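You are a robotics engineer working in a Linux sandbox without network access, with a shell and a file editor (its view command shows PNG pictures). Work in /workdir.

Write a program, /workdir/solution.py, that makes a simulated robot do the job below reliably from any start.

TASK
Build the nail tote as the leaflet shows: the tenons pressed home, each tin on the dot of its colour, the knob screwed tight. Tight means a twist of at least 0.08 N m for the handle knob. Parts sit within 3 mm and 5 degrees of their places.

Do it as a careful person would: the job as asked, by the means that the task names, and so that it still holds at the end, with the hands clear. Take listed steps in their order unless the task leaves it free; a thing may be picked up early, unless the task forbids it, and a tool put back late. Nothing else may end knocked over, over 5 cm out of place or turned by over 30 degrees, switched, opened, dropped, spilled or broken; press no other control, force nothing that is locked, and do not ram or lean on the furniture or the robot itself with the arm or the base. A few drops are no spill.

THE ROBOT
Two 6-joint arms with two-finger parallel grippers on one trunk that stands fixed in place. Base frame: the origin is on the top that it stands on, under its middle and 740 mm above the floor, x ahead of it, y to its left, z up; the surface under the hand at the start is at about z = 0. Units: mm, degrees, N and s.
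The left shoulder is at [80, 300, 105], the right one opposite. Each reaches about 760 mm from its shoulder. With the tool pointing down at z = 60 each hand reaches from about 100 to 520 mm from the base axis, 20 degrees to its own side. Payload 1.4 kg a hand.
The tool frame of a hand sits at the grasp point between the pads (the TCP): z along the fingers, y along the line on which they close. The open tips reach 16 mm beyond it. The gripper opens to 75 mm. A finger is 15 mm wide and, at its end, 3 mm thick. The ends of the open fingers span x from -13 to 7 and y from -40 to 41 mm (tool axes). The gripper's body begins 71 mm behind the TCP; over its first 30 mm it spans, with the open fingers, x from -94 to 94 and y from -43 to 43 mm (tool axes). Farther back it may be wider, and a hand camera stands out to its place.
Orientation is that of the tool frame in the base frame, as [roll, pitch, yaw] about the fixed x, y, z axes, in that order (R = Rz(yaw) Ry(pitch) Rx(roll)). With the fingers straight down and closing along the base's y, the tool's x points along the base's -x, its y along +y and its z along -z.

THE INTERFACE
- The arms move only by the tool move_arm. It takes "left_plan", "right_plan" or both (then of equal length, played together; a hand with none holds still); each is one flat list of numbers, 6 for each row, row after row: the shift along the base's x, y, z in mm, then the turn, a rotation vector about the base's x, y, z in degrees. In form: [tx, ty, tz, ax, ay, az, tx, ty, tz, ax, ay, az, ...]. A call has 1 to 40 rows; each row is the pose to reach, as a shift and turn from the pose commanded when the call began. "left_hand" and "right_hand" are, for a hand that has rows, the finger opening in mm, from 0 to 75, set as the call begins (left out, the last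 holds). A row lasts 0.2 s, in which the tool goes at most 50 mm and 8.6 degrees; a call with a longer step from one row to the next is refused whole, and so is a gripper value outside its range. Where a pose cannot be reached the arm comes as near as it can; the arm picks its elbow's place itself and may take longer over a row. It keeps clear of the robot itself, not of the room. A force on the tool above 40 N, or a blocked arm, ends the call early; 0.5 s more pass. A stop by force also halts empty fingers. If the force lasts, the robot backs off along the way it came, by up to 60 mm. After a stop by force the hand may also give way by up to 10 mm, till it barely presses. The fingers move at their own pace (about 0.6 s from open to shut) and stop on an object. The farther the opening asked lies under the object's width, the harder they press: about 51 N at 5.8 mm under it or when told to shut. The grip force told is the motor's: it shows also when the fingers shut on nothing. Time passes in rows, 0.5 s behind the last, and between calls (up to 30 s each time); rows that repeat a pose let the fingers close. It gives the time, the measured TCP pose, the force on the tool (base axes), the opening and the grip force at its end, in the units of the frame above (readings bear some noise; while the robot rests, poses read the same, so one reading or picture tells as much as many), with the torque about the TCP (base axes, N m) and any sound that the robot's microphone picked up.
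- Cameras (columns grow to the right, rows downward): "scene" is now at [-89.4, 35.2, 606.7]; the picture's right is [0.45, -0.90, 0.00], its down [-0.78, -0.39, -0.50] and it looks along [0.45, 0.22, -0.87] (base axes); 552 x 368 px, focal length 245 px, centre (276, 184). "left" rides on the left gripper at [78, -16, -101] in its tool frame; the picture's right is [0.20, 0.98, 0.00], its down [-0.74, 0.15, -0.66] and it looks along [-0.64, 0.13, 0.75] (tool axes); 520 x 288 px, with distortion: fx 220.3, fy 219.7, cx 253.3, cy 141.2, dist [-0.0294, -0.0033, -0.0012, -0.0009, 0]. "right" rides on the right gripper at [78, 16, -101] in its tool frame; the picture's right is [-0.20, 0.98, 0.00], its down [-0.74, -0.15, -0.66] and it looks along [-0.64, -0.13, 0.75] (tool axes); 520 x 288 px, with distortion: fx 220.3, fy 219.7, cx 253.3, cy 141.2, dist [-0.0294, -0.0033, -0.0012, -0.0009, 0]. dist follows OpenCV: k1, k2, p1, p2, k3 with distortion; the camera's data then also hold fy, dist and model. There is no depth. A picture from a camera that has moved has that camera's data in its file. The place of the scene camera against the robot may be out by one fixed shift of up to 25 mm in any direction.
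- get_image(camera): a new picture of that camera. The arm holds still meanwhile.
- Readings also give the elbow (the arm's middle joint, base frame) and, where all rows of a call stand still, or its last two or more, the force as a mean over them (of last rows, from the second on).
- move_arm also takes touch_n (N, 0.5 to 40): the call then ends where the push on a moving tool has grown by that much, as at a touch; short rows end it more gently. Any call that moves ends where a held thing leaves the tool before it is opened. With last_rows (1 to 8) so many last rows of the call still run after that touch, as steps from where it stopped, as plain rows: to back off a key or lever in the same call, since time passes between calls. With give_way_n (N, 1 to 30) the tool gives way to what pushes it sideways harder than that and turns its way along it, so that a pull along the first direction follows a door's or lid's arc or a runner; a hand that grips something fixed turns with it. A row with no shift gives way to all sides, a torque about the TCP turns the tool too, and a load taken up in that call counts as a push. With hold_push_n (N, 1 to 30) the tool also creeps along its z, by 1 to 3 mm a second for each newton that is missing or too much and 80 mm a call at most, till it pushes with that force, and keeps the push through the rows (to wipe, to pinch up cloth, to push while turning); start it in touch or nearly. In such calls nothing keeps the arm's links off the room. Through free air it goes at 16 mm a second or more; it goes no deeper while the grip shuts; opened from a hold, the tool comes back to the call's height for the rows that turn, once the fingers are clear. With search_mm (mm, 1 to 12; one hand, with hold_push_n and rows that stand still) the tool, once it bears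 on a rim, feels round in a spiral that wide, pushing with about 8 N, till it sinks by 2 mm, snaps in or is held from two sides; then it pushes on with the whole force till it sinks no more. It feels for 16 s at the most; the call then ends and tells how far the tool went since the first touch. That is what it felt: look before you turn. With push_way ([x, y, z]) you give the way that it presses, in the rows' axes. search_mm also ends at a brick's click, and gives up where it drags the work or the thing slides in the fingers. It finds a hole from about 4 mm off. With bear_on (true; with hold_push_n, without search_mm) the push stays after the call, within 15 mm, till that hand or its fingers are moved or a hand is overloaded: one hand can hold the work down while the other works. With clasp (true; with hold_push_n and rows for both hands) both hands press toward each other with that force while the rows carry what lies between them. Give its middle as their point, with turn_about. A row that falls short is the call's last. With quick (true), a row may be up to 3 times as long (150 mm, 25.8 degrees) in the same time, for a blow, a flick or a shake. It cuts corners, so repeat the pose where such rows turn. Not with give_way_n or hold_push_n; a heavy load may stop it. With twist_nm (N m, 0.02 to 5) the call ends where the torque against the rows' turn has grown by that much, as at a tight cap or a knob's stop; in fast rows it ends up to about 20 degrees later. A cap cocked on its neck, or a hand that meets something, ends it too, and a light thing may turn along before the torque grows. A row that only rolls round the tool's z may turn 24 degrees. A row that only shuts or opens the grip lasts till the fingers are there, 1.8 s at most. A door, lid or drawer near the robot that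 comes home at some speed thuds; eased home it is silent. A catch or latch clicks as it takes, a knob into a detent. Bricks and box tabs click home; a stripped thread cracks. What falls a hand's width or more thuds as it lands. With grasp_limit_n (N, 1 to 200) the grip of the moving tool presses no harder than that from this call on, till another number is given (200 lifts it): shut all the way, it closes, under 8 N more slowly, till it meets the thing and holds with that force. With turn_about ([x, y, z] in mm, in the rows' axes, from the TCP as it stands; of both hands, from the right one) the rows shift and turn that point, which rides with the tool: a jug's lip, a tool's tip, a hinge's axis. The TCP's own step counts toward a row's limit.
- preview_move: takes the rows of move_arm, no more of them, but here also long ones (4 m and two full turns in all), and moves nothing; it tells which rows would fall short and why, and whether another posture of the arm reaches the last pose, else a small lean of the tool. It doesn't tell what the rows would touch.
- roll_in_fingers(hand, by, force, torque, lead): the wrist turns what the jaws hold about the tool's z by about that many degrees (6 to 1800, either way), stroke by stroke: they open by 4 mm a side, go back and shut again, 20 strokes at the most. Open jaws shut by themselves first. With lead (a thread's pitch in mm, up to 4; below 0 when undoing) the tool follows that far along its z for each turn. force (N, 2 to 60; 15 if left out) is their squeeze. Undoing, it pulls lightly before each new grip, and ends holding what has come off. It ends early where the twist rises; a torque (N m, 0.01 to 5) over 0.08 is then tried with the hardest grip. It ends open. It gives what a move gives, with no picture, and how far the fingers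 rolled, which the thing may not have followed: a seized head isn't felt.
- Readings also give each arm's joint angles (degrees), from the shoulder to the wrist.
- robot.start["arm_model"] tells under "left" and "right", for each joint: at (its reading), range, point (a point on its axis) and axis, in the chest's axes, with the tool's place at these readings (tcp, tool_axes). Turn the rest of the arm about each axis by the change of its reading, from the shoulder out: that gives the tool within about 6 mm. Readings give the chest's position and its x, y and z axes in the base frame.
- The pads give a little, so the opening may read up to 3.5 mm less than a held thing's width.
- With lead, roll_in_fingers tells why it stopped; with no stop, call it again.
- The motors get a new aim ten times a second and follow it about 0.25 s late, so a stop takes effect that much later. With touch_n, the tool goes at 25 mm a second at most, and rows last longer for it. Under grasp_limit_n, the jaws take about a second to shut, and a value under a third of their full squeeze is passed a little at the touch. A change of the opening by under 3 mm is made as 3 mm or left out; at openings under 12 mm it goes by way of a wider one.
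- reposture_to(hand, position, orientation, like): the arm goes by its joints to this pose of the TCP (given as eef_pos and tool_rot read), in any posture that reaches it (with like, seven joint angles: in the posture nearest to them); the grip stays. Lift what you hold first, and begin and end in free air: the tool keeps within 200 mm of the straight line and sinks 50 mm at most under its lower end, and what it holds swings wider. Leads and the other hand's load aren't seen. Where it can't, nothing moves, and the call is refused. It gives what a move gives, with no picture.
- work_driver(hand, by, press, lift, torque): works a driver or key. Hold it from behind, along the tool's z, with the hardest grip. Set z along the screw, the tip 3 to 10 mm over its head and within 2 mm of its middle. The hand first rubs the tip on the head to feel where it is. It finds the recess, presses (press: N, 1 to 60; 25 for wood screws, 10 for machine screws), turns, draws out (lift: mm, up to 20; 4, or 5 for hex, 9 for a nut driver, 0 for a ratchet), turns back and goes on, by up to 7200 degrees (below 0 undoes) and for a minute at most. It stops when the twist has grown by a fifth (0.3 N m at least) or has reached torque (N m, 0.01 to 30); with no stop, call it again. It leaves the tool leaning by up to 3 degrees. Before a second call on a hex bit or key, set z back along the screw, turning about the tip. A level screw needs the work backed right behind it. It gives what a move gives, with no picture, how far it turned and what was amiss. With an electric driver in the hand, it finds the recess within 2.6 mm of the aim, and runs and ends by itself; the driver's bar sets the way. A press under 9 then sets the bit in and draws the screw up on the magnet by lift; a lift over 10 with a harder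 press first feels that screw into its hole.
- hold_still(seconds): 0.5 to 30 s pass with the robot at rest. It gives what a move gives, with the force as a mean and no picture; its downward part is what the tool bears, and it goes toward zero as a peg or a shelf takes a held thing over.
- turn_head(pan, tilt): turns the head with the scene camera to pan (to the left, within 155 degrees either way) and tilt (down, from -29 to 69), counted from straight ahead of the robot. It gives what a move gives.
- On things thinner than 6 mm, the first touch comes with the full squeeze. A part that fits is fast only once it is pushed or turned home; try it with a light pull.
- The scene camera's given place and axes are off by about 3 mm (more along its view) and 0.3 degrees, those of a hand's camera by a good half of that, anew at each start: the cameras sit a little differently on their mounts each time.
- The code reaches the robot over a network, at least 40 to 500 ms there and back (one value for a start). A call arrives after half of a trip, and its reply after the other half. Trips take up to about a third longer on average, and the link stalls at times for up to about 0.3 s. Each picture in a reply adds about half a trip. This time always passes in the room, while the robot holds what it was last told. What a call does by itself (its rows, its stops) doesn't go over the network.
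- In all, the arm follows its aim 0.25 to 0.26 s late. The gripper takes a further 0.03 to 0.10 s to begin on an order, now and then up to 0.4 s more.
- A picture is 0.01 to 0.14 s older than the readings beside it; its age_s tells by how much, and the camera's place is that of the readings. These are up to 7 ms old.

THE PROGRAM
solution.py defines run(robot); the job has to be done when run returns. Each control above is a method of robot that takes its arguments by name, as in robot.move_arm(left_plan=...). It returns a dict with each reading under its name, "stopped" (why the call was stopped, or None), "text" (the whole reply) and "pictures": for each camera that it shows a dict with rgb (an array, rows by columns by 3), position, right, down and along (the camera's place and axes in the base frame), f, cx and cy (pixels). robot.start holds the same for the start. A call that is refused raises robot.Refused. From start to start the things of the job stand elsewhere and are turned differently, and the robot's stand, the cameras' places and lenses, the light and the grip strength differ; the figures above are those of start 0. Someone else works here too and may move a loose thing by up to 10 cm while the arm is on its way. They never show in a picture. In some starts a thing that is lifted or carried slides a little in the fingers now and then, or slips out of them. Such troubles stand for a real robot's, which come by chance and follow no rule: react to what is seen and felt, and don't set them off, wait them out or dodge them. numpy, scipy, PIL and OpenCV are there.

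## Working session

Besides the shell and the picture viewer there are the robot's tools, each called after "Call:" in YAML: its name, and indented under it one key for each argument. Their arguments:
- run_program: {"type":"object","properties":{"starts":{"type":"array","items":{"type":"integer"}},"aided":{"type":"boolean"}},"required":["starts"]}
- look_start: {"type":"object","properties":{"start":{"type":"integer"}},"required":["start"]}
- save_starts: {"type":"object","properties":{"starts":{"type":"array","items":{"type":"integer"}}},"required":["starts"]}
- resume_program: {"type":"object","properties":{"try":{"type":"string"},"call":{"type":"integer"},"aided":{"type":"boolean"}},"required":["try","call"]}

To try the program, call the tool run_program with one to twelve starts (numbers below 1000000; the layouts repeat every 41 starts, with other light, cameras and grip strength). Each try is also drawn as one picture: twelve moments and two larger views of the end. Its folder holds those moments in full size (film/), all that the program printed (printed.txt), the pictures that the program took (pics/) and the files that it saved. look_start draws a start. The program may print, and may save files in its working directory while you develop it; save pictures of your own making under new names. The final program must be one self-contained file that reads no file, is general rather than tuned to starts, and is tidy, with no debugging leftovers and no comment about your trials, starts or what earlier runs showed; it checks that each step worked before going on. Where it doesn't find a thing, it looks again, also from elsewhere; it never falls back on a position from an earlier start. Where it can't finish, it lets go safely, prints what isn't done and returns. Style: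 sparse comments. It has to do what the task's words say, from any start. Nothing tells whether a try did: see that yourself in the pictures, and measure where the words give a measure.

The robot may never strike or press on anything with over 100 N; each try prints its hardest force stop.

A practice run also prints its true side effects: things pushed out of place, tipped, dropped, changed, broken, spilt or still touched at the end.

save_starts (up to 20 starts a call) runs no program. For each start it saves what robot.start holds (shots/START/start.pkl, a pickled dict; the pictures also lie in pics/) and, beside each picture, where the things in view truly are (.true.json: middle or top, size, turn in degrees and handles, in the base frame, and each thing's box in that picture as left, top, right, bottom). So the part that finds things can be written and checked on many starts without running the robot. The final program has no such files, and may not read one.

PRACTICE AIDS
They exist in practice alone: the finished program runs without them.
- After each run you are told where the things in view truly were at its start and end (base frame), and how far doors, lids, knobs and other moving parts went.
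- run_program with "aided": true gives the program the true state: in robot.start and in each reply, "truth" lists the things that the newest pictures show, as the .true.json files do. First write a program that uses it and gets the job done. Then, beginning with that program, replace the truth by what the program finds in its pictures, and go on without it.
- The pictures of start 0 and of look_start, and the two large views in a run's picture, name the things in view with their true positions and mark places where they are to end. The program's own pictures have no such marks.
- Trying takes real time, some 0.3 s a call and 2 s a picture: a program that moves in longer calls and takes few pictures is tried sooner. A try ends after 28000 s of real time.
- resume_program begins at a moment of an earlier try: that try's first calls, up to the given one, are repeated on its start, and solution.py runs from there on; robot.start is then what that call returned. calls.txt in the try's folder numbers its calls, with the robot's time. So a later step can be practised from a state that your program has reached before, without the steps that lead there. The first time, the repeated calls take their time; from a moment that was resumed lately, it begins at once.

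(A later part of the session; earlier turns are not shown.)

```bash
cd /workdir/dev; cat src/e_room.py src/f_rig.py
```

```text
# ---------------------------------------------------------------- keeping clear

PARKED = {side: pose(down(55 * s, 25), [218, 530 * s, 235]) for side, s in SIGN.items()}
# Balls (x, z, radius) that fill the upper arm, the forearm and the wrist, from the far joint of each.
LIMBS = ([(0, 0, 48), (0, -60, 40)],
         [(0, 0, 46), (-8, -40, 46), (-20, -85, 40), (-30, -130, 40), (-40, -175, 42), (-45, -215, 46)],
         [(-4, -45, 44), (0, -5, 34), (-40, -2, 34), (-70, -3, 36)])
SHOULDER = Lathe([(0, 0), (38, 0), (38, 55), (66, 75), (66, 150), (0, 150)])


def hand_balls(side, opening):
    """Balls (x, y, z, radius) that fill a hand, in its tool frame."""
    balls = []
    for z in (14.5, 9, 2, -6, -15, -26, -39, -53):
        r = np.interp(-z, [-16, 4, 16, 38, 60], [3, 6, 9, 18, 26]) / 2
        back = np.interp(-z, [-14, 20, 62], [-9, -37, -90])
        for x in np.linspace(back + r, 6.5 - r, 4):
            balls += [[x, s * (opening / 2 + r), z, r] for s in (-1, 1)]
    wide = max(43, opening / 2 + 14) - 8
    balls += [[x, y * wide, z, 8] for x in np.linspace(-86, 0, 5) for y in (-1, -0.5, 0, 0.5, 1) for z in (-71, -93)]
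    balls += [[-44, 0, z, 31] for z in (-115, -145)]
    lens = np.array([80, -16 * SIGN[side], -104])
    balls += [[*((1 - t) * np.array([-15, 0, -116]) + t * lens - [0, 0, 6 * t]), 7] for t in np.linspace(0, 0.85, 7)]
    return np.array(balls + [[*lens, 20]], float)


class Room:
    """The free space around one arm and what it holds, with everything else as it stands now.

    Things named in without are left out; the other arm, if named there, counts as parked. It also stands at
    the tool poses in later. With sight, the line from the camera to the fingertips has to stay free as well.
    """

    FAR, CRUISE, BERTH = 40.0, 72.0, 22.0

    def __init__(self, world, side, opening=None, without=(), loaded=True, later=(), sight=False, berth=BERTH):
        self.side, self.base, self.shunned = side, world.base(side), world.shunned[side]
        self.hand = hand_balls(side, world.opening[side] if opening is None else opening)
        if sight:
            lens = world.mount[side][:3, 3]
            self.hand = np.r_[self.hand, [[*(lens + t * ([0, 0, 14] - lens)), 3] for t in np.linspace(0.2, 0.8, 9)]]
        load = world.load(side)
        if load and loaded:
            bulk = SHAPES[world.kind[load]].bulk
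            self.hand = np.r_[self.hand, np.c_[apply(world.value[load], bulk), np.zeros(len(bulk))]]
        self.solids = []
        other = OTHER[side]
        for name, solid, T in world.solids() + [("shoulder", SHOULDER, world.base(other) @ shift(*arm_base(other)[:2], 0))]:
            if name != load and name not in without:
                corners = apply(T, solid.corners)
                self.solids.append((solid, inv(T), corners.min(0) - self.FAR, corners.max(0) + self.FAR))
        stands = [PARKED[other] if other in without else world.where(other), *later]
        self.robot = np.vstack([world.body[side], *(self.arm_balls(world, other, T) + [0, 0, 0, berth] for T in stands)])
        self.own, self.zero = np.arange(len(self.robot)) < len(world.body[side]), world.value[side + " zero"]

    @classmethod
    def arm_balls(cls, world, side, T=None):
        hand = hand_balls(side, world.opening[side])
        q = ik(side, inv(world.base(side)) @ (world.where(side) if T is None else T))
        return np.column_stack(cls.balls(side, world.base(side), np.r_[hand[hand[:, 3] > 10], hand[::3]], q))

    @staticmethod
    def balls(side, base, hand, q):
        T, (shoulder, elbow, wrist, knuckle) = links(side, q)
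        across = unit(np.cross(elbow - shoulder, wrist - elbow))
        limbs = []
        for (a, b), balls in zip(((shoulder, elbow), (elbow, wrist), (wrist, knuckle)), LIMBS):
            along = unit(b - a)
            limbs += [b + x * np.cross(across, along) + z * along for x, z, _ in balls]
        points = np.concatenate([hand[:, :3] @ back_turn(T[..., :3, :3]) + T[..., None, :3, 3],
                                 np.stack(limbs, -2)], -2)
        return apply(base, points), np.r_[hand[:, 3], [r for balls in LIMBS for _, _, r in balls]]

    def gaps(self, q, fine=False):
        """For each set of true joint angles: the least gap to any thing, to the robot's body, its other arm and the table.

        With fine, gaps at the fingertips count for more, as these can be placed exactly.
        """
        points, radii = self.balls(self.side, self.base, self.hand, q)
        P, r = points.reshape(-1, 3), np.broadcast_to(radii, points.shape[:-1]).ravel()
        gap = np.full(len(P), self.FAR)
        x, y, z = np.ascontiguousarray(P.T)
        for solid, back, low, high in self.solids:
            i = np.flatnonzero(z - r < high[2])
            i = i[(x[i] + r[i] > low[0]) & (x[i] - r[i] < high[0])]
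            i = i[(y[i] + r[i] > low[1]) & (y[i] - r[i] < high[1])]
            if len(i):
                gap[i] = np.minimum(gap[i], solid.distance(apply(back, P[i])) - r[i])
        gain = np.ones(len(radii))
        if fine:
            gain[:len(self.hand)] = np.interp(self.hand[:, 2], [-55, -10, 10], [1, 3, 4])
        gap, height = gap.reshape(points.shape[:-1]) * gain, (points[..., 2] - radii) * gain
        return np.array([gap.min(-1), *self.apart(q - self.zero), height.min(-1)])

    def apart(self, q):
        """The least gaps to the robot's body and to its other arm, at these joint readings."""
        points, radii = self.balls(self.side, np.eye(4), self.hand, q)
        few = np.flatnonzero((np.arange(len(radii)) % 3 == 0) | (radii > 10))
        A, B = points[..., few, :], self.robot[:, :3]
        apart = np.sqrt(np.maximum((A * A).sum(-1)[..., None] + (B * B).sum(1) - 2 * A @ B.T, 0))
        apart = (apart - radii[few, None]).min(-2) - self.robot[:, 3]
        body = np.minimum(apart[..., self.own].min(-1), (mount_gaps(points) - radii).min(-1))
        return np.array([body, apart[..., ~self.own].min(-1)])

    def spare(self, P):
        """How far these points are from all things."""
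        gaps = [solid.distance(apply(back, P)) for solid, back, _, _ in self.solids] + [mount_gaps(P)]
        return np.min(gaps + [norm(P - ball[:3]) - ball[3] for ball in self.robot], 0)

    def joints(self, T):
        return ik(self.side, inv(self.base) @ T)

    def slack(self, Q):
        """Degrees left to the joint limits and to postures that the robot has refused."""
        return np.min([slack(Q)] + [abs(Q - q).max(-1) - 5 for q in self.shunned], 0)

    def ease(self, *stages):
        """How well the arm takes each run of tool poses: the least of its gaps in mm and its slack in like measure."""
        Q = self.joints(np.array(stages))
        ease = np.array(np.minimum(3 * self.slack(Q).min(0) - 3, self.FAR))
        for q in Q:
            if (ease > 0).any():
                thing, body, arm, table = self.gaps(q[ease > 0], True)
                ease[ease > 0] = np.min([ease[ease > 0], thing, 2.7 + 0.45 * body, arm, 2 * table], 0)
        return ease

    def route(self, start, goal, margin=22.0):
        """A smooth path between two postures, bent away from whatever is near, and the gap it has to spare."""
        t = np.linspace(0, 1, 26)[:, None]
        t = t * t * (3 - 2 * t) * 0.4 + t * 0.6
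        bends = np.c_[3 * t * (1 - t) ** 2, 3 * t * t * (1 - t)]
        straight, ends = start + (goal - start) * t, self.gaps(np.array([start, goal]))[:, None, None]
        room = min(3.0, self.slack(start), self.slack(goal))
        growth, wanted = np.array([[0.2, 0.2, 0.2, 0.4], [margin, margin, margin, self.CRUISE]])[..., None, None]

        def judge(pulls):
            Q = straight + bends @ pulls
            tools, gaps = fk(self.side, Q)[..., :3, 3], self.gaps(Q)
            away = np.stack([norm(tools - tools[:, :1]), norm(tools - tools[:, -1:])], -1)
            short = np.minimum((ends + growth[..., None] * away).min(-1), wanted) - gaps
            short = (np.maximum(short, 0).T * [1, 0.7, 0.7, 0.5]).sum(-1).T + 5 * np.maximum(room - self.slack(Q), 0)
            spare = gaps - np.minimum((ends + 0.05 * away).min(-1) - 5, [[[5]], [[0]], [[-5]], [[5]]])
            length = norm(np.diff(tools, axis=1)).sum(1) + 2 * norm(np.diff(Q, axis=1)).sum(1)
            return length + 12 * short.sum(1) + 60 * short.max(1), short.max(1), spare.min((0, 2))

        random = np.random.default_rng(int(abs(start).sum() * 1000))
        best = np.zeros((2, 6))
        cost, short, spare = (v[0] for v in judge(best[None]))
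        for k in range(60):
            if short < 1 + k / 6 and spare > 0:
                break
            size = np.array([22, 25, 22, 28, 18, 25]) * random.choice([0.15, 0.4, 1.0], (20, 1, 1))
            pulls = best * (k > 2) + size * (random.normal(size=(20, 2, 6)) + random.normal(size=(20, 1, 6)))
            results = judge(pulls)
            i = results[0].argmin()
            if results[0][i] < cost:
                best, (cost, short, spare) = pulls[i], (v[i] for v in results)
        return straight + bends @ best, spare


# ---------------------------------------------------------------- moving the arms

class Trouble(Exception):
    """A step did not work."""


class Blocked(Trouble):
    """An arm finds no free way."""


class Lost(Trouble):
    """A thing is not where it was thought to be."""

    def __init__(self, name):
        super().__init__(f"the {name} is not where it was")
        self.name = name


class Dropped(Lost):
    """A thing has left the fingers."""


class Arm:
    """One arm's readings and its command. The joints stick: each trails its command by a band that grows with load."""

    STIFFNESS = np.array([80, 80, 80, 10, 10, 10]) * 1000 * np.radians(1) ** 2

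    def __init__(self, side):
        self.side, self.command, self.friction, self.trail = side, None, np.ones(6), []

    def read(self, reply, weight):
        roll, pitch, yaw = reply[self.side + "_tool_rot"]
        self.pose = pose(Rz(yaw) @ Ry(pitch) @ Rx(roll), reply[self.side + "_eef_pos"])
        self.q = ik(self.side, self.pose)
        self.opening = float(reply[self.side + "_gripper_width"])
        self.force, self.torque = (np.array(reply[f"{self.side}_ft_{k}"], float) for k in ("force", "torque"))
        self.bias = weight * jacobian(self.side, self.q)[2] / self.STIFFNESS
        if self.command is None:
            self.command = self.pose

    @property
    def aim(self):
        return ik(self.side, self.command)

    @property
    def lag(self):
        return self.aim - self.q - self.bias

    def band(self, q):
        return self.friction * ([0.45, 0.32, 0.42, 0.83, 0.85, 0.95] + abs(burden(self.side, q)) * [0, 0.13, 0.13, 0.4, 0.5, 0])

    def lead(self, path):
        """Joint commands that draw the joints along this path in spite of their friction."""
        at, aim, out = self.q.copy(), self.aim, []
        for q in path:
            moves = abs(q - at) > 0.1
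            aim = np.where(moves, q + self.bias + self.band(q) * np.sign(q - at), aim)
            at = np.where(moves, q, at)
            out.append(aim)
        return out

    def learn(self, way):
        """Adapts to the lag of the joints that have just been moving the given way."""
        miss = np.clip(self.lag * way / self.band(self.q) - 1, -0.6, 0.6) * abs(way)
        self.friction = np.clip(self.friction + 0.07 * miss, 0.6, 1.6)


class Rig:
    """The robot as the job uses it: poses are true ones, as far as the filter knows them."""

    def __init__(self, robot):
        self.robot, self.world = robot, World()
        self.arms, self.yielding, self.snaps = {side: Arm(side) for side in SIGN}, False, 0
        self.take(robot.start)

    def take(self, reply):
        self.reply = self.listen(reply)
        for side, arm in self.arms.items():
            arm.read(reply, WEIGHT.get(self.world.kind.get(self.world.load(side)), 0.2))
            self.world.arm_moved(side, arm.q, arm.lag, arm.opening)
        return reply

    def listen(self, reply):
        self.snaps += "snap" in reply["text"]
        return reply

    def view(self, camera, picture=None, masked=True):
        view = View(camera, picture or self.listen(self.robot.get_image(camera=camera))["pictures"][camera])
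        if camera in SIGN and camera not in self.world.mount:
            self.world.mount[camera] = inv(self.arms[camera].pose) @ view.read
        if masked:
            back = inv(self.world.eye(view))
            for side in SIGN:
                for hull in gripper_hulls(self.arms[side].opening):
                    view.mask(apply(back @ self.world.where(side), hull))
                if side != camera:
                    for ball in Room.arm_balls(self.world, side):
                        if ball[3] > 10:
                            view.mask(apply(back, ball[:3]) + np.c_[circle(ball[3], n=10), np.zeros(10)])
        return view

    def send(self, side, aims, opening=None, **options):
        """Plays joint commands as rows, 40 to a call. Returns the last reply."""
        arm, poses = self.arms[side], []
        last = arm.command
        for q in aims:
            T = fk(side, np.clip(q, LIMITS[:, 0] + 0.7, LIMITS[:, 1] - 0.7))
            step = offset(inv(last) @ T)
            n = int(max(norm(step[:3]) / 46, norm(step[3:]) / 8)) + 1
            poses += [blend(last, T, (k + 1) / n) for k in range(n)]
            last = T
        while poses:
            n = next((k for k, T in enumerate(poses[:40]) if norm(vrot(T[:3, :3] @ arm.command[:3, :3].T)) > 150), 40)
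            chunk, poses = self.vet(side, poses[:n]), poses[n:]
            hand = {} if opening is None else {side + "_hand": float(opening)}
            reply = self.take(self.robot.move_arm(**self.rows(side, chunk), **hand, **options))
            arm.command, stop, short = chunk[-1], reply["stopped"], "out of reach" in reply["text"]
            if stop or short:
                self.anchor()
            load = self.world.load(side)
            if load and arm.opening < 2.5:
                raise Dropped(load)
            if short:
                self.world.shunned[side].append(arm.q)
                raise Blocked(f"the {side} arm fell short")
            if stop and "torque grew" not in stop:
                raise Trouble(stop)
        return reply

    def rows(self, side, poses):
        start = self.arms[side].command
        rows = [np.r_[T[:3, 3] - start[:3, 3], vrot(T[:3, :3] @ start[:3, :3].T)] for T in poses]
        return {side + "_plan": np.ravel(rows).tolist()}

    def vet(self, side, poses):
        """Checks rows that come near the robot itself. An idle other arm makes way for them."""
        gaps = Room(self.world, side).apart(ik(side, np.array(poses))).min(0)
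        if gaps.min() > 25:
            return poses
        if gaps.min() < min(gaps[0], 6 - Room.BERTH) and self.make_way(side):
            return self.vet(side, poses)
        text = self.robot.preview_move(**self.rows(side, poses))["text"]
        short = re.search(r"fall short: row ([\d, ]+)", text)
        if not short:
            return poses
        print("  !! preview", text[:200])  #D
        rows = [int(row) for row in re.findall(r"\d+", short[1])]
        if rows[-1] == len(rows) < len(poses):
            step = offset(inv(self.arms[side].command) @ poses[len(rows)])
            if norm(step[:3]) < 49 and norm(step[3:]) < 8.5:
                return poses[len(rows):]
        if "other arm" in text and self.make_way(side):
            return self.vet(side, poses)
        self.shun(side, ik(side, poses[rows[0] - 1]))
        raise Blocked(f"the {side} arm would meet the robot")

    def shun(self, side, q):
        """Keeps later plans off a refused posture, and off the place where it came nearest to the robot's body."""
        world, body = self.world, self.world.body[side]
        world.shunned[side].append(q)
        points, radii = Room.balls(side, np.eye(4), hand_balls(side, world.opening[side]), q)
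        probes = points[:, None] + np.eye(4, 3, -1)
        gaps = np.minimum((norm(probes[:, :, None] - body[:, :3]) - body[:, 3]).min(-1), mount_gaps(probes))
        i = (gaps[:, 0] - radii).argmin()
        if gaps[i, 0] - radii[i] < 18:
            world.body[side] = np.r_[body, [[*(points[i] + unit(gaps[i, 0] - gaps[i, 1:]) * (radii[i] + 12)), 16]]]

    def make_way(self, side):
        other = OTHER[side]
        if self.yielding or self.busy(other) or self.parked(other):
            return False
        print("  make way", other)  #D
        self.yielding = True
        try:
            self.go(other, PARKED[other])
        finally:
            self.yielding = False
        return True

    def busy(self, side):
        return self.reply[side + "_grip_force"] > 10 and self.arms[side].opening > 2.5

    def parked(self, side):
        return norm(self.miss(side, PARKED[side])) < 30

    def anchor(self):
        """Sets the commands of both arms afresh where they stand."""
        for side, arm in self.arms.items():
            arm.command = arm.pose
            with contextlib.suppress(self.robot.Refused):
                self.take(self.robot.reposture_to(hand=side, position=list(self.reply[side + "_eef_pos"]),
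                                                  orientation=list(self.reply[side + "_tool_rot"]),
                                                  like=list(self.reply[side + "_joint angles"])))

    def reading_for(self, side, T):
        arm, world = self.arms[side], self.world
        back = inv(world.base(side))
        q = arm.q + ik(side, back @ T) - ik(side, back @ world.where(side))
        return q - sag(side, q) + sag(side, arm.q)

    def follow(self, side, path, opening=None, **options):
        arm = self.arms[side]
        before = ([arm.q] + list(path))[max(0, len(path) - 3)]
        reply = self.send(side, arm.lead(path), opening, **options)
        arm.trail = arm.trail[-100:] + list(path)
        arm.learn(np.sign(path[-1] - before) * (abs(path[-1] - before) > 0.5))
        return reply

    @staticmethod
    def easing(rows):
        """Shares of the way, row by row, for a move that starts and ends gently."""
        n = int(np.ceil(rows)) + (2 if rows > 1 else 0)
        speed = np.minimum(np.minimum(np.arange(n) + 1, n - np.arange(n) - 0.5) / 2.2, 1)
        return np.cumsum(speed) / speed.sum()

    def line(self, side, T, pace=25.0, opening=None, **options):
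        """Takes the tool to pose T; the hand, or what it holds, goes straight."""
        load = self.world.load(side)
        held = self.world.value[load] if load else np.eye(4)
        start = self.world.where(side)
        step = offset(inv(start) @ T)
        shares = self.easing(max(norm(step[:3]) / pace, norm(step[3:]) / (pace / 5), 0.1))
        path = [self.reading_for(side, blend(start @ held, T @ held, t) @ inv(held)) for t in shares]
        return self.follow(side, path, opening, **options)

    def go(self, side, T, opening=None, without=(), pace=36.0):
        """Takes the tool to pose T, round whatever is in the way."""
        width = max(opening or 0, self.arms[side].opening)
        room, alone = Room(self.world, side, width, without), Room(self.world, side, width, (OTHER[side], *without))
        start, goal = room.joints(self.world.where(side)), room.joints(T)
        if room.slack(goal) < 0 or room.gaps(goal[None])[2] < min(alone.gaps(goal[None])[:3].min(), 12):
            raise Blocked(f"the {side} arm cannot stand there")
        path, spare = room.route(start, goal)
        if spare < 0:
            raise Blocked(f"the {side} arm finds no way")
        tools = fk(side, path)
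        steps = np.array([offset(inv(a) @ b) for a, b in zip(tools, tools[1:])])
        rows = np.r_[0, np.cumsum(np.maximum(norm(steps[:, :3]), 5.5 * norm(steps[:, 3:])) / pace + 1e-4)]
        timed = np.array([np.interp(self.easing(rows[-1]) * rows[-1], rows, q) for q in path.T]).T
        try:
            self.follow(side, [self.reading_for(side, room.base @ fk(side, q)) for q in timed], opening)
        except Blocked:
            self.retrace(side)
            raise
        self.ensure_free(side)

    def retrace(self, side, rows=0):
        """Takes an arm back the way it came, by so many rows and until it is clear of the robot's body."""
        arm = self.arms[side]
        room, way = Room(self.world, side), arm.trail[::-1]
        clear = [k for k, q in enumerate(way) if k >= rows and room.apart(q)[0] > 12]
        if clear and clear[0]:
            print("  retrace", side, clear[0])  #D
            self.follow(side, way[:clear[0] + 1])
            arm.trail = way[clear[0]:][::-1]

    def ensure_free(self, side):
        """Backs off if an arm is held up where the air should be free."""
        arm = self.arms[side]
        if (abs(arm.lag) - arm.band(arm.q) > [2, 2, 2, 5, 5, 5]).any():
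            self.world.shunned[side].append(arm.q)
            self.retrace(side, 6)
            raise Blocked(f"the {side} arm is held up")

    def lever(self, side, point):
        """The Jacobian for a point that rides with the tool."""
        arm = self.arms[side]
        J = jacobian(side, arm.q)
        J[:3] += np.radians(np.cross(J[3:].T, arm.pose[:3, :3] @ point)).T
        return J

    def press(self, side, force, point=(0, 0, 0), rows=4):
        """Builds up a force at a point of the tool, by letting each joint's command run ahead."""
        arm = self.arms[side]
        lag = self.lever(side, point)[:3].T @ force / Arm.STIFFNESS
        goal = arm.q + arm.bias + lag + arm.band(arm.q) * np.tanh(lag)
        return self.send(side, [arm.aim + (goal - arm.aim) * min(1, (k + 1) / rows) for k in range(rows + 1)])

    def guide(self, side, poses, forces, point):
        """Takes the tool through poses, row by row, while a point of it pushes with the given forces."""
        J = self.lever(side, point)[:3]
        aims = self.arms[side].lead([self.reading_for(side, T) for T in poses])
        return self.send(side, [aim + J.T @ force / Arm.STIFFNESS for aim, force in zip(aims, forces)])

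    def relax(self, side):
        arm = self.arms[side]
        self.send(side, [arm.aim + (arm.q + arm.bias - arm.aim) * t for t in (0.5, 1)])

    def miss(self, side, T, point=(0, 0, 0)):
        """How far a point of the tool, and the tool's turn, are from where they would be at pose T."""
        now = self.world.where(side)
        return np.r_[apply(T, point) - apply(now, point), vrot(T[:3, :3] @ now[:3, :3].T)]

    def settle(self, side, T, within=0.7, point=(0, 0, 0), weights=(1, 1, 0.4, 1, 1, 1), tries=5):
        """Closes the last millimetre, with as few joints as will do."""
        arm, weights = self.arms[side], np.array(weights, float)
        for _ in range(tries):
            miss = self.miss(side, T, point) * weights
            if norm(miss) < within:
                return True
            J = self.lever(side, point) * weights[:, None]
            best = (np.inf, None)
            for free in itertools.product((False, True), repeat=6):
                free = np.array(free)
                step = np.zeros(6)
                step[free] = np.linalg.lstsq(J[:, free], miss, rcond=None)[0]
                cost = norm(J @ step - miss) ** 2 + (0.13 * norm(J.T[free])) @ (0.13 * norm(J.T[free]))
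                best = min(best, (cost, step), key=lambda b: b[0])
            step, band = best[1], arm.band(arm.q)
            way = np.sign(step)
            lag = arm.lag * way
            ahead = np.where(lag > 0.3 * band, np.clip(lag, 0.7 * lag + 0.3 * band, 1.6 * band + 1.2), band)
            ahead += np.minimum(0.85 * abs(step), 3) + World.PLAY * (1 - np.tanh(3 * lag))
            self.send(side, [np.where(step == 0, arm.aim, arm.q + arm.bias + way * ahead)] * 2)
        return norm(self.miss(side, T, point) * weights) < within

    def grip(self, side, opening, **options):
        self.send(side, [self.arms[side].aim] * 4, opening, **options)
        return self.arms[side].opening
```

```bash
cd /workdir/dev; cat src/h_hands.py
```

```text
# ---------------------------------------------------------------- looking, picking up and putting down

TIPS = (0, 0, 16)
PADS = np.array([-1.5, 0, 9])
STILL, HALF_TURNS, TURNS = (pose(Rz(np.arange(0, 360, step))) for step in (360, 180, 15))
NOWHERE = shift(0, 0, -500)
LEANS = pose(Rx(np.arange(-36, 37, 12)))
LIKE_POSES = {"floor": STILL, "tin": TURNS, "knob": TURNS, "rod": LEANS}
THICK = {"cross": 8, "end": 12, "long": 8, "side": 8}


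def raised(T, height):
    return shift(0, 0, height) @ T


class Grasp:
    """A tool pose in a thing's frame, the room beside each finger on taking and leaving, and the rise that frees them."""

    def __init__(self, R, at, width, room, rise, cost=0.0, upward=1.0):
        self.G, self.width, self.rise, self.cost, self.upward = pose(R, at), width, rise, cost, upward
        self.openings = tuple(min(width + 2 * gap, 75) for gap in room)

    def out(self, T, share=1.0):
        way = unit(self.upward * (UP - T[..., :3, 1] * T[..., 2:3, 1]) - T[..., :3, 2])
        return pose(T[..., :3, :3], T[..., :3, 3] + way * share * self.rise / np.maximum(way[..., 2:], 0.7))

    def stages(self, poses, lift):
        """The tool poses on the way to and from a thing at each of these poses."""
        T = poses @ self.G
        return T, self.out(T, 0.5), self.out(T), raised(T, lift)


def overreach(tilt):
    """How far the fingertips reach below the middle of the pads."""
    return 7 * np.cos(np.radians(tilt)) + 6 * abs(np.sin(np.radians(tilt)))


def round_grasps(kind, tilts=(0, 10, 20, 30, 37, 42, -10, -20), room=11, yaw=0, aside=0):
    """Fingertips on the top of a tin or on the foot of the knob; steeply tilted ones take a tin by its middle."""
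    out = []
    for tilt in tilts:
        R, height = down(yaw, tilt), overreach(tilt) + (43.5 if kind == "tin" else 3)
        if not -35 < tilt < 55:
            height = 36 if kind == "tin" else 10
        out.append(Grasp(R, UP * height - R @ (PADS + [aside, 0, 0]), 40 if kind == "tin" else 28, (room, 4.5), 30,
                         min(abs(tilt), 60) / 15 + (room < 8) + aside / 4))
    return out


def panel_grasps(kind):
    """Fingers on both faces, from above."""
    height, rise = {"cross": (35, 31), "end": (130, 48)}.get(kind, (39, 27))
    places = {"cross": (-20, 20, -40, 40, 46), "end": (0,), "long": (-50, -55, -60), "side": (-12, -6, 0, 8, -55, -70)}
    return [Grasp(down(0, tilt), [x, 0, height], THICK[kind], (6.5, 6.5), rise, abs(tilt) / 12 + abs(x) / 20)
            for x in places[kind] for tilt in (0, 8, 15, 22, 30, 40, -8, -15)]


def edge_grasps(kind):
    """For a panel that has fallen over: fingers on two edges, from one face, or on both faces from below."""
    spans = {"cross": [(44, 20, 40), (17, 14, 52)], "end": [(68, 20, 40)],
             "long": [(78, 20, 40), (55, 20, 40), (10, 20, 40)], "side": [(x, 20, 40) for x in (109, 78, 55, 10)]}[kind]
    places = [(s * x, z, width, yaw, tilt) for x, z, width in spans for s in (1, -1) for yaw in (0, 180) for tilt in (0, 20, -15)]
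    places += [(0, -10, 60, 270, tilt) for tilt in (0, 20) if kind in ("cross", "end")]
    out, half = [], THICK[kind] / 2
    for (x, z, width, yaw, tilt), spare, room in itertools.product(places, (-4, 1.2), (8, 4.5)):
        R = Rx(-90) @ down(yaw, tilt)
        cost = abs(tilt) / 10 + (spare > 0) + (room < 8) + (kind == "end") * abs(x) / 20
        out.append(Grasp(R, [x, overreach(tilt) + spare - half, z] - R @ PADS, width, (room, room), 26, cost, 0))
    return out + [Grasp(Rx(180) @ down(yaw, tilt), [spans[0][0], 0, 1], 2 * half, (6.5, 6.5), 30, 2, 0)
                  for yaw in (0, 180) for tilt in (0, 20)]


def rod_grasps(*places, depth=6):
    """Fingers across the rod, at places given as (x, yaw), the best first."""
    return [Grasp(down(yaw, tilt), [x, 0, 0] - down(yaw, tilt) @ [-1.5, 0, depth], 16, (8, 8), 28, 2 * k + abs(tilt) / 15)
            for k, (x, yaw) in enumerate(places) for tilt in (0, 10, 20, 30, -10)]


def all_grasps(kind):
    if kind == "floor":
        return [Grasp(down(yaw, tilt), [0, 0, 7 + abs(tilt) / 8], 54, (2.5, 2.5), 20, abs(tilt) / 5)
                for yaw in (90, 270) for tilt in (0, 10, 20, -10)]
    if kind in THICK:
        return panel_grasps(kind) + edge_grasps(kind)
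    if kind == "rod":
        return rod_grasps(*itertools.product((-20, -60, 25), (0, 180)), depth=10)
    grasps = round_grasps(kind, (0, 15, 30, 42, 50, 56, 62, 75, 90, 130, -15, -30, -42, -48, -70, -90, -130))
    for yaw, aside in itertools.product((0, 7.5), (0, 3.5)):
        grasps += round_grasps(kind, (0, 15, 30, 42, 50, -10, -20, -30), 5, yaw, aside)
    for yaw, tilt, room in itertools.product((90, 270), (0, 25), (8, 4.5)) if kind == "tin" else ():
        R = Ry(-90) @ down(yaw, tilt)
        grasps.append(Grasp(R, UP * TIN_HEIGHT / 2 - R @ (PADS + [0, 0, 4]), TIN_HEIGHT, (room, 4.5), 30, 4))
    return grasps


class Plan:
    """Which hand takes a thing how, and which of the thing's like poses it has at the pick and at the goal."""

    def __init__(self, score=-np.inf, ease=-np.inf, side=None, grasp=None, turn_from=None, turn_to=None):
        self.score, self.ease, self.side, self.grasp = score, ease, side, grasp
        self.turn_from, self.turn_to = turn_from, turn_to


class Hands:
    def __init__(self, robot):
        self.rig, self.backdrop = Rig(robot), None
        self.world, self.plans, self.missing, self.hints, self.snaps = self.rig.world, {}, {}, [], 0

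    def look(self, camera, *loose):
        """Takes a picture and fits to it the tote, the racked and held things, and these loose ones."""
        world = self.world
        names = [name for name in world.kind if world.parent[name] or name in ("floor", *loose)]
        surprises = [name for name in names if world.parent[name] in (None, *SIGN)]
        self.view = self.rig.view(camera)
        shares = world.observe(self.view, names, surprises)
        if shares.get("tote", 1) < 0.3 and len(world.family("floor")) > 1:
            scene = self.rig.view("scene")
            moved = world.weigh("floor", world.pushes(scene, "floor"), (scene, self.view))
            print("  sought tote", round(moved, 1), offset(world.where("floor")))  #D
            if moved > 5:
                raise Trouble("the tote has been pushed")
        return shares

    def look_both(self, side):
        """Looks from both hands, and makes sure that what one of them holds has not slid between the pads."""
        world, name, views = self.world, self.world.load(side), []
        for camera in (side, OTHER[side]):
            self.look(camera)
            views.insert(0, self.view)
        if name not in (None, "knob"):
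            search = Search(world, name)
            for view in views:
                search.add(view)
            T = search.in_hand()
            if world.distance(name, T) > 4:
                moved = world.weigh(name, [T], views)
                print(">> slid" if moved else "  not slid", name, round(moved, 1), NPIC[0])  #D
                if moved > 9:
                    raise Trouble(f"the {name} has slid in the fingers")

    def inspect(self, side):
        """Has the other hand look at what this one holds."""
        world, name = self.world, self.world.load(side)
        if not self.rig.busy(OTHER[side]):
            keys = apply(world.where(name), SHAPES[world.kind[name]].corners * 0.6 + SHAPES[world.kind[name]].corners.mean(0) * 0.4)
            across = world.where(side)[:3, 1]
            toward = unit(keys.mean(0) - arm_base(OTHER[side]))
            if self.watch(OTHER[side], keys, heading(toward + across * np.sign(across @ toward)), 40):
                self.look_both(side)

    def spot(self, view, names):
        """Looks for these things anywhere in a picture. Returns those that it has not found."""
        world, survey, missing = self.world, Survey(self.world, view), []
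        for name in names:
            if name == "floor":
                T, match = survey.floor()
                if match > 0.45:
                    world.put(name, T, [12, 12, 0.1, 0.1, 0.1, 3], kind=name)
            elif name == "racks":
                T, match = survey.racks()
                if match > 0.35:
                    world.put(name, T, [12, 12, 0.1, 0.05, 0.05, 3])
                    for part, place in RACKED.items():
                        world.put(part, place, [1, 0.7, 0.3, 1.5, 0.1, 0.4], name, part.split()[0])
            else:
                T, match = survey.round_thing(name)
                if match > 0.55:
                    world.put(name, T, [10, 10, 0.1, 0.1, 0.1, 0], kind="tin" if name in DOTS else name)
            if match <= {"floor": 0.45, "racks": 0.35}.get(name, 0.55):
                missing.append(name)
                self.hints.append((match, name, *T[:2, 3]))
            else:
                world.observe(view, list(RACKED) if name == "racks" else [name])
        return missing

    def find(self, *names):
        """Finds things from the head, and then from the hands, with the arms out of the way."""
        for side in SIGN:
            self.park(side)
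        for pan in (15, -25, 50):
            self.rig.take(self.rig.robot.turn_head(pan=pan, tilt=60))
            names = self.spot(self.rig.view("scene"), names)
            if not names:
                return
        hints = [(x, y) for match, name, x, y in sorted(self.hints, reverse=True) if name in names and match > 0.25]
        for x, y in hints[:4] + [(x, y * s) for x, y in ((150, 100), (400, 100), (330, 300)) for s in (1, -1)]:
            side = "left" if y > 0 else "right"
            self.watch(side, [[x, y, 30]], heading([x, y, 0] - arm_base(side)), 10, 260)
            names = self.spot(self.rig.view(side), names)
            self.park(side)
            if not names:
                return
        raise Trouble("cannot find " + ", ".join(names))

    def hunt(self, name, near, seeds):
        """Finds a thing that has fallen or been moved, however it lies: until two views in a row agree on it."""
        world, search = self.world, Search(self.world, name)
        world.put(name, NOWHERE, np.zeros(6))
        self.look("scene")
        search.add(self.view, self.backdrop if name in RACKED else None)
        search.strew(near)
        if name not in RACKED:
            survey = Survey(world, self.view)
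            seeds = seeds + [(survey.floor() if name == "floor" else survey.round_thing(name))[0]]
        T, score = search.at_rest(np.array(seeds))
        sides = sorted((side for side in SIGN if not world.load(side)), key=lambda side: norm(arm_base(side) - T[:3, 3]))
        for (turn, tilt), side in itertools.product(((0, 10), (45, 30), (-45, 30), (0, 45), (70, 15), (-70, 15)), sides):
            world.lay(name, T, 4)
            middle = apply(T, search.shape.corners.mean(0))
            likely = score > (0.3 if len(search.views) == 1 else 0.12)
            key = middle if likely else near * [1, 1, 0]
            if self.watch(side, [key], heading(key - arm_base(side)) + turn, tilt, 230 if likely else 300):
                self.look(side, *(other for other in self.loose() if other != name))
                search.add(self.view)
                seeds = seeds + [T]
                T, score = search.at_rest(np.array(seeds))
                world.lay(name, T, 3)
                share = world.observe(self.view, [name]).get(name, 0)
                self.park(side)
                moved = norm(apply(T, search.shape.corners.mean(0)) - middle)
                print("  hunt", name, side, NPIC[0], round(score, 2), round(share, 2), round(moved, 1), offset(T))  #D
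                if len(search.views) > 2 and score > 0.12 and moved < 6 and share > 0.35:
                    return
        raise Lost(name)

    def loose(self):
        return [name for name in self.world.kind if not self.world.parent[name] and name not in ("floor", *self.missing)]

    def park(self, side):
        if self.world.load(side):
            raise Blocked(f"the {side} hand is busy")
        if not self.rig.parked(side):
            self.rig.go(side, PARKED[side])

    def go(self, side, T, **options):
        room = Room(self.world, side)
        if room.apart(room.joints(T) - room.zero)[1] < 25:
            self.rig.make_way(side)
        try:
            self.rig.go(side, T, **options)
        except Blocked:
            self.park(OTHER[side])
            self.rig.go(side, T, **options)

    def viewpoint(self, room, keys, yaw, tilt, distance):
        world, side = self.world, room.side
        mount, best = world.mount[side], (np.inf, None)
        ray = mount[:3, :3] @ unit(np.array([0, -0.3, 1]))
        balls, solids = Room.arm_balls(world, OTHER[side]), world.solids()
        options = itertools.product(range(-90, 91, 15), range(-45, 31, 15), (1, 1.25, 1.55, 1.9))
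        for cost, turn, lean, scale in sorted((abs(a) / 20 + abs(b) / 15 + 4 * (c - 1), a, b, c) for a, b, c in options):
            if cost > best[0]:
                break
            R = down(yaw + turn, tilt + lean)
            eye = keys.mean(0) - R @ ray * distance * scale
            T = pose(R, eye - R @ mount[:3, 3])
            if room.ease(T) > 14:
                way = unit(keys - eye)
                hidden = (norm(np.cross(way[:, None], balls[:, :3] - eye)) < balls[:, 3]).any(1)
                for _, solid, frame in solids:
                    hidden |= solid.hides(apply(inv(frame), eye), apply(inv(frame), keys - 12 * way))
                best = min(best, (cost + 10 * hidden.mean(), T), key=lambda b: b[0])
        return best[1]

    def watch(self, side, keys, yaw, tilt=35, distance=200.0, later=()):
        """Brings a hand's camera to where it sees these points, clear of the other tool's later poses."""
        for berth in (22, 45, 75):
            room = Room(self.world, side, 75, later=later, berth=berth)
            T = self.viewpoint(room, np.array(keys, float), yaw, tilt, distance)
            if T is not None:
                with contextlib.suppress(Blocked):
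                    self.rig.go(side, T, 75)
                    return True
        return False

    def grasp_room(self, name, side, opening):
        return Room(self.world, side, opening, (name, OTHER[side]), False, sight=name in DOTS)

    def plan(self, name, grasps, turns_from, goal, turns_to, lift, sides=("right", "left")):
        """The best way to take a thing from where it is to the goal, lifting it by so much at both."""
        world, best = self.world, Plan()
        ends = list(zip((world.where(name) @ turns_from, goal @ turns_to), lift))
        if world.parent[name] in SIGN:
            sides, ends[0], turns_from = [world.parent[name]], (goal @ turns_to, 0), turns_to
            grasps = [self.present_grasp(name)]
        for side in sides:
            room_for = functools.cache(functools.partial(self.grasp_room, name, side))
            for grasp in sorted(grasps, key=lambda g: g.cost):
                cost, found = grasp.cost + sides.index(side), []
                for (poses, height), opening in zip(ends, grasp.openings):
                    if min([24] + [score for score, _, _ in found]) - cost > best.score:
                        room = room_for(opening)
                        ease = room.ease(*grasp.stages(poses, height))
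                        score = 1.5 * (np.minimum(ease, 12) + np.minimum(ease, 4))
                        score -= abs(room.joints(poses @ grasp.G)[:, 4:] - [90, 0]) @ [0.02, 0.01]
                        found.append((score.max(), ease[score.argmax()], score.argmax()))
                if len(found) == 2 and min(found)[0] - cost > best.score:
                    (_, ease_from, i), (_, ease_to, j) = found
                    best = Plan(min(found)[0] - cost, min(ease_from, ease_to), side, grasp, turns_from[i], turns_to[j])
        return best

    def present_grasp(self, name):
        grasp = self.plans[self.world.parent[name]].grasp
        grasp.G = inv(self.world.value[name])
        return grasp

    def usable(self, name, side, grasps, T, turns, lift):
        """Plans for all ways in which this hand can get at a thing that has the pose T."""
        room_for = functools.cache(functools.partial(self.grasp_room, name, side))
        return [Plan(min(ease, 10) - grasp.cost, ease, side, grasp, turn) for grasp in grasps
                for ease, turn in zip(room_for(grasp.openings[0]).ease(*grasp.stages(T @ turns, lift)), turns) if ease > 1]

    def plan_hand_over(self, name, goal, lift):
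        """The best way for one hand to hold a panel out to the other, which takes it to the goal or else hands it back."""
        world, kind, plans = self.world, self.world.kind[name], [Plan()]

        def turned(plans):
            return [Plan(plan.score, plan.ease, plan.side, plan.grasp, turn) for plan in plans for turn in HALF_TURNS]

        takes = {side: turned(self.usable(name, side, panel_grasps(kind), goal, HALF_TURNS, lift)) for side in SIGN}
        gives = {side: [Plan(10, 10, side, self.present_grasp(name), np.eye(4))] if world.load(side) == name else
                 self.usable(name, side, all_grasps(kind), world.where(name), HALF_TURNS, 50)
                 for side in ([world.parent[name]] if world.parent[name] in SIGN else SIGN)}
        plans += [self.meeting(name, gives[side], takes[OTHER[side]]) for side in gives]
        for side in gives if max(plan.ease for plan in plans) < 1 else ():
            for _, grasps in itertools.groupby(edge_grasps(kind), lambda grasp: grasp.width):
                there = self.meeting(name, gives[side], turned([Plan(-g.cost, 10, OTHER[side], g) for g in grasps]))
                if there.ease >= 1 and self.meeting(name, turned([there.next]), takes[side]).ease >= 1:
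                    plans.append(there)
        return max(plans, key=lambda plan: (plan.ease >= 1, plan.score))

    def meeting(self, name, gives, takes, n=30000):
        """Tries many poses in the air, with any two of these plans. Returns the giver's, with the pose and the taker's."""
        if not gives or not takes:
            return Plan()
        world, random = self.world, np.random.default_rng(int(self.world.P.trace() * 1000))
        turns = Rz(random.uniform(0, 360, n)) @ Rx(np.degrees(np.arccos(random.uniform(-1, 1, n)))) @ Rz(random.uniform(0, 360, n))
        poses = pose(turns, random.uniform([150, -180, 110], [420, 120, 300], (n, 3)))
        score, parties = -poses[:, 2, 3] / 80, []
        for plans in (gives, takes):
            k = random.integers(len(plans), size=n)
            room = self.grasp_room(name, plans[0].side, max(plan.grasp.openings[0] for plan in plans))
            tools = poses @ np.array([plan.turn_from @ plan.grasp.G for plan in plans])[k]
            score += np.array([plan.score for plan in plans])[k] + np.minimum(room.slack(room.joints(tools)), 15)
            parties.append((plans, k, room, tools))
        score += np.minimum(norm(parties[0][3][:, :3, 3] - parties[1][3][:, :3, 3]), 120) / 8
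        best = Plan()
        for i in np.argsort(-score)[:150]:
            (A, a), (B, b) = (Room.balls(room.side, np.eye(4), room.hand, room.joints(tools[i]) - room.zero)
                              for _, _, room, tools in parties)
            P = apply(poses[i], SHAPES[world.kind[name]].bulk)
            eases = [(norm(A[:, None] - B) - a[:, None] - b).min() - Room.BERTH, parties[0][2].spare(P).min() - 30, P[:, 2].min() - 30]
            eases += [room.ease(tools[i], plans[k[i]].grasp.out(tools[i], 1.5)) - 8 for plans, k, room, tools in parties]
            give, take = (plans[k[i]] for plans, k, _, _ in parties)
            total = score[i] + 2 * min(*eases, 14)
            if total > best.score:
                best = Plan(total, min(*eases, give.ease, take.ease), give.side, give.grasp, give.turn_from, give.turn_from)
                best.meeting, best.next = poses[i], Plan(0, take.ease, take.side, take.grasp, inv(give.turn_from) @ take.turn_from)
        return best

    def hand_over(self, name, plan):
        world, giver = self.world, plan.side
        print("  hand over", name, giver, round(plan.ease, 1), offset(plan.grasp.G), offset(plan.meeting), offset(plan.next.grasp.G))  #D
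        self.pick(name, plan, 50)
        self.go(giver, plan.meeting @ plan.turn_to @ inv(world.value[name]))
        self.inspect(giver)
        self.take(name, plan.next)
        self.release(giver)
        self.park(giver)

    def take(self, name, plan):
        """Brings the fingers round a thing, by sight, and shuts them."""
        world, rig, side, grasp = self.world, self.rig, plan.side, plan.grasp
        if world.parent[name] == side:
            return
        if plan.ease < 0:
            raise Lost(name) if name in self.loose() else Blocked(f"no hand can get at the {name}")
        self.plans[side] = plan

        def tool(share=0.0):
            return grasp.out(world.where(name) @ plan.turn_from @ grasp.G, share)

        self.go(side, tool(1.2), opening=grasp.openings[0])
        for _ in range(4):
            share = self.look(side, name).get(name, 0)
            if name in ROUND and world.upright(name):
                if share < 0.5 and not Survey(world, self.view).shows(name):
                    raise Lost(name)
            elif not world.parent[name] and share < (0.35 if name == "floor" else 0.15):
                raise Lost(name)
            rig.line(side, tool(0.75), 8)
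            rig.ensure_free(side)
            self.look(side, name)
            rig.settle(side, tool(0.75), 1.0, TIPS, (1, 1, 0.2, 0.5, 0.5, 0.5), 3)
            a = rig.miss(side, tool(), TIPS)  #D
            rig.line(side, tool(), 8)
            b = rig.miss(side, tool(), TIPS)  #D
            rig.settle(side, tool(), 1.5, TIPS, (1, 1, 1, 0.3, 0.3, 0.3), 2)
            print("  pick", name, side, a[:3], b[:3], rig.miss(side, tool(), TIPS)[:3], round(plan.ease, 1))  #D
            if abs(rig.miss(side, tool(), TIPS)[2]) < 4:
                break
            rig.line(side, tool(1.2), 10)
        else:
            fixed = world.parent[name] in ("floor", *SIGN)
            raise Trouble(f"the fingers do not get round the {name}") if fixed else Lost(name)
        if not -4 < rig.grip(side, 0) - grasp.width < 2.5:
            self.release(side)
            raise Trouble(f"the fingers have missed the {name}") if world.parent[name] in SIGN else Lost(name)
        error = offset(inv(world.where(side)) @ tool())
        world.put(name, nudge(error * [1, 0, 1, 0, 1, 0]) @ inv(grasp.G), np.zeros(6), side)
        world.doubt_in_hand(name, [0.8, 0.25, 0.8, 0.4, 0.8, 0.4])

    def pick(self, name, plan, lift):
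        """Takes a thing and lifts it by so much; one that is held already is only lifted clear."""
        world, side = self.world, plan.side
        if world.parent[name] == side:
            room, heights = Room(world, side), np.arange(0, 71, 5)
            gaps = room.gaps(room.joints(np.array([raised(world.where(side), h) for h in heights])))
            lift = heights[np.minimum(np.min(gaps, 0), 8).argmax()]
        self.take(name, plan)
        self.rig.line(side, raised(world.where(side), lift), 14)

    def release(self, side):
        rig, plan = self.rig, self.plans[side]
        rig.relax(side)
        rig.grip(side, plan.grasp.openings[1])
        rig.line(side, plan.grasp.out(self.world.where(side)), 14)

    def put_down(self, name, plan, goal, lift):
        """Sets a held thing down on the table."""
        world, rig, side, rest = self.world, self.rig, plan.side, goal @ plan.turn_to

        def tool(height):
            return raised(rest, height) @ inv(world.value[name])

        self.go(side, tool(lift))
        if world.kind[name] in THICK or abs(plan.grasp.G[2, 2]) < 0.8:
            self.inspect(side)
        self.look(side)
        rig.line(side, tool(5), 14)
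        if world.kind[name] in THICK:
            rig.settle(side, tool(5), 0.8, world.value[name][:3, 3], (0.05, 0.05, 0.2, 1, 1, 0.1))
        rig.line(side, tool(-2), 4)
        rig.relax(side)
        T = world.where(name)
        print("  put", name, offset(inv(rest) @ T))  #D
        turn = pose(Rz(vrot(T[:3, :3] @ rest[:3, :3].T)[2]), [*T[:2, 3], rest[2, 3]])
        world.put(name, turn @ pose(rest[:3, :3]), [0.1] * 6)
        world.unsettle(name, 2.0)
        self.release(side)
        self.look(side, name)

    def free_spots(self, name, reserved, rest):
        """Places on the table, clear of all things and of the reserved floor pose, each with the turns that fit there."""
        room, kind = Room(self.world, "left", without=(name, "right")), self.world.kind[name]

        def spare(P):
            return np.minimum(room.spare(P), SHAPES["floor"].distance(apply(inv(reserved), P)) - 10)

        spots = np.array([[x, y, 10] for x in range(60, 501, 20) for y in range(-320, 321, 20)], float)
        gaps = spare(spots)
        home = [240, -150] if name in ROUND else self.world.where(name)[:2, 3] * 0.5 + [130, 0]
        turns = TURNS @ RESTS[kind][rest]
        if rest:
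            turns = np.r_[turns, turns @ HALF_TURNS[1]]
        for k in [k for k in np.argsort(norm(spots[:, :2] - home) - 4 * np.minimum(gaps, 80)) if gaps[k] > 42][:150:3]:
            spot = shift(*spots[k, :2], 0)
            P = SHAPES[kind].bulk @ back_turn(turns[:, :3, :3]) + (spot @ turns)[:, None, :3, 3]
            fits = spare(P.reshape(-1, 3)).reshape(len(turns), -1).min(1) > 15
            if fits.any():
                yield spot, turns[fits]

    def move_aside(self, name, reserved, planner=None, need=8, rest=0):
        """Takes a thing to a free spot; with a planner, to one from which that finds a plan of such ease."""
        world, kind, start, parent = self.world, self.world.kind[name], self.world.value[name], self.world.parent[name]
        like, here = LIKE_POSES.get(kind, HALF_TURNS), world.where(name)
        grasps = all_grasps(kind)
        if parent not in SIGN:
            usable = [plan.grasp for side in SIGN for plan in self.usable(name, side, grasps, here, like, 65)]
            grasps = [grasp for grasp in grasps if grasp in usable]
        for spot, turns in self.free_spots(name, reserved, rest) if grasps else ():
            while len(turns):
                plan = self.plan(name, grasps, like, spot, turns, (65, 65))
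                if plan.ease < 1:
                    break
                world.value[name], world.parent[name] = spot @ plan.turn_to, None
                good = planner is None or planner().ease > need
                world.value[name], world.parent[name] = start, parent
                if good:
                    print("  aside", name, plan.side, round(plan.ease, 1), offset(plan.grasp.G), offset(spot @ plan.turn_to))  #D
                    self.pick(name, plan, 65)
                    self.put_down(name, plan, spot, 65)
                    return True
                turns = [T for T in turns if min(norm(offset(inv(T) @ plan.turn_to @ L)[3:]) for L in like) > 40]
                turns = np.array(turns)
        return False

    def make_handy(self, name, planner, need=6):
        """Where no hand can well take a thing to its goal, stands it somewhere better, if need be lying in between."""
        world, kind, floor = self.world, self.world.kind[name], self.world.where("floor")

        def standing():
            spot = shift(*world.where(name)[:2, 3], 0)
            return self.plan(name, all_grasps(kind), LIKE_POSES.get(kind, HALF_TURNS), spot, TURNS @ RESTS[kind][0], (65, 65))

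        if planner().ease >= (0 if world.parent[name] in SIGN else need) or self.move_aside(name, floor, planner, need + 2):
            return
        if not world.upright(name) and len(RESTS[kind]) > 1 and self.move_aside(name, floor, standing, 4, 1):
            self.move_aside(name, floor, planner, need + 2)
        if planner().ease < 0:
            self.move_aside(name, floor, planner, 1)
```

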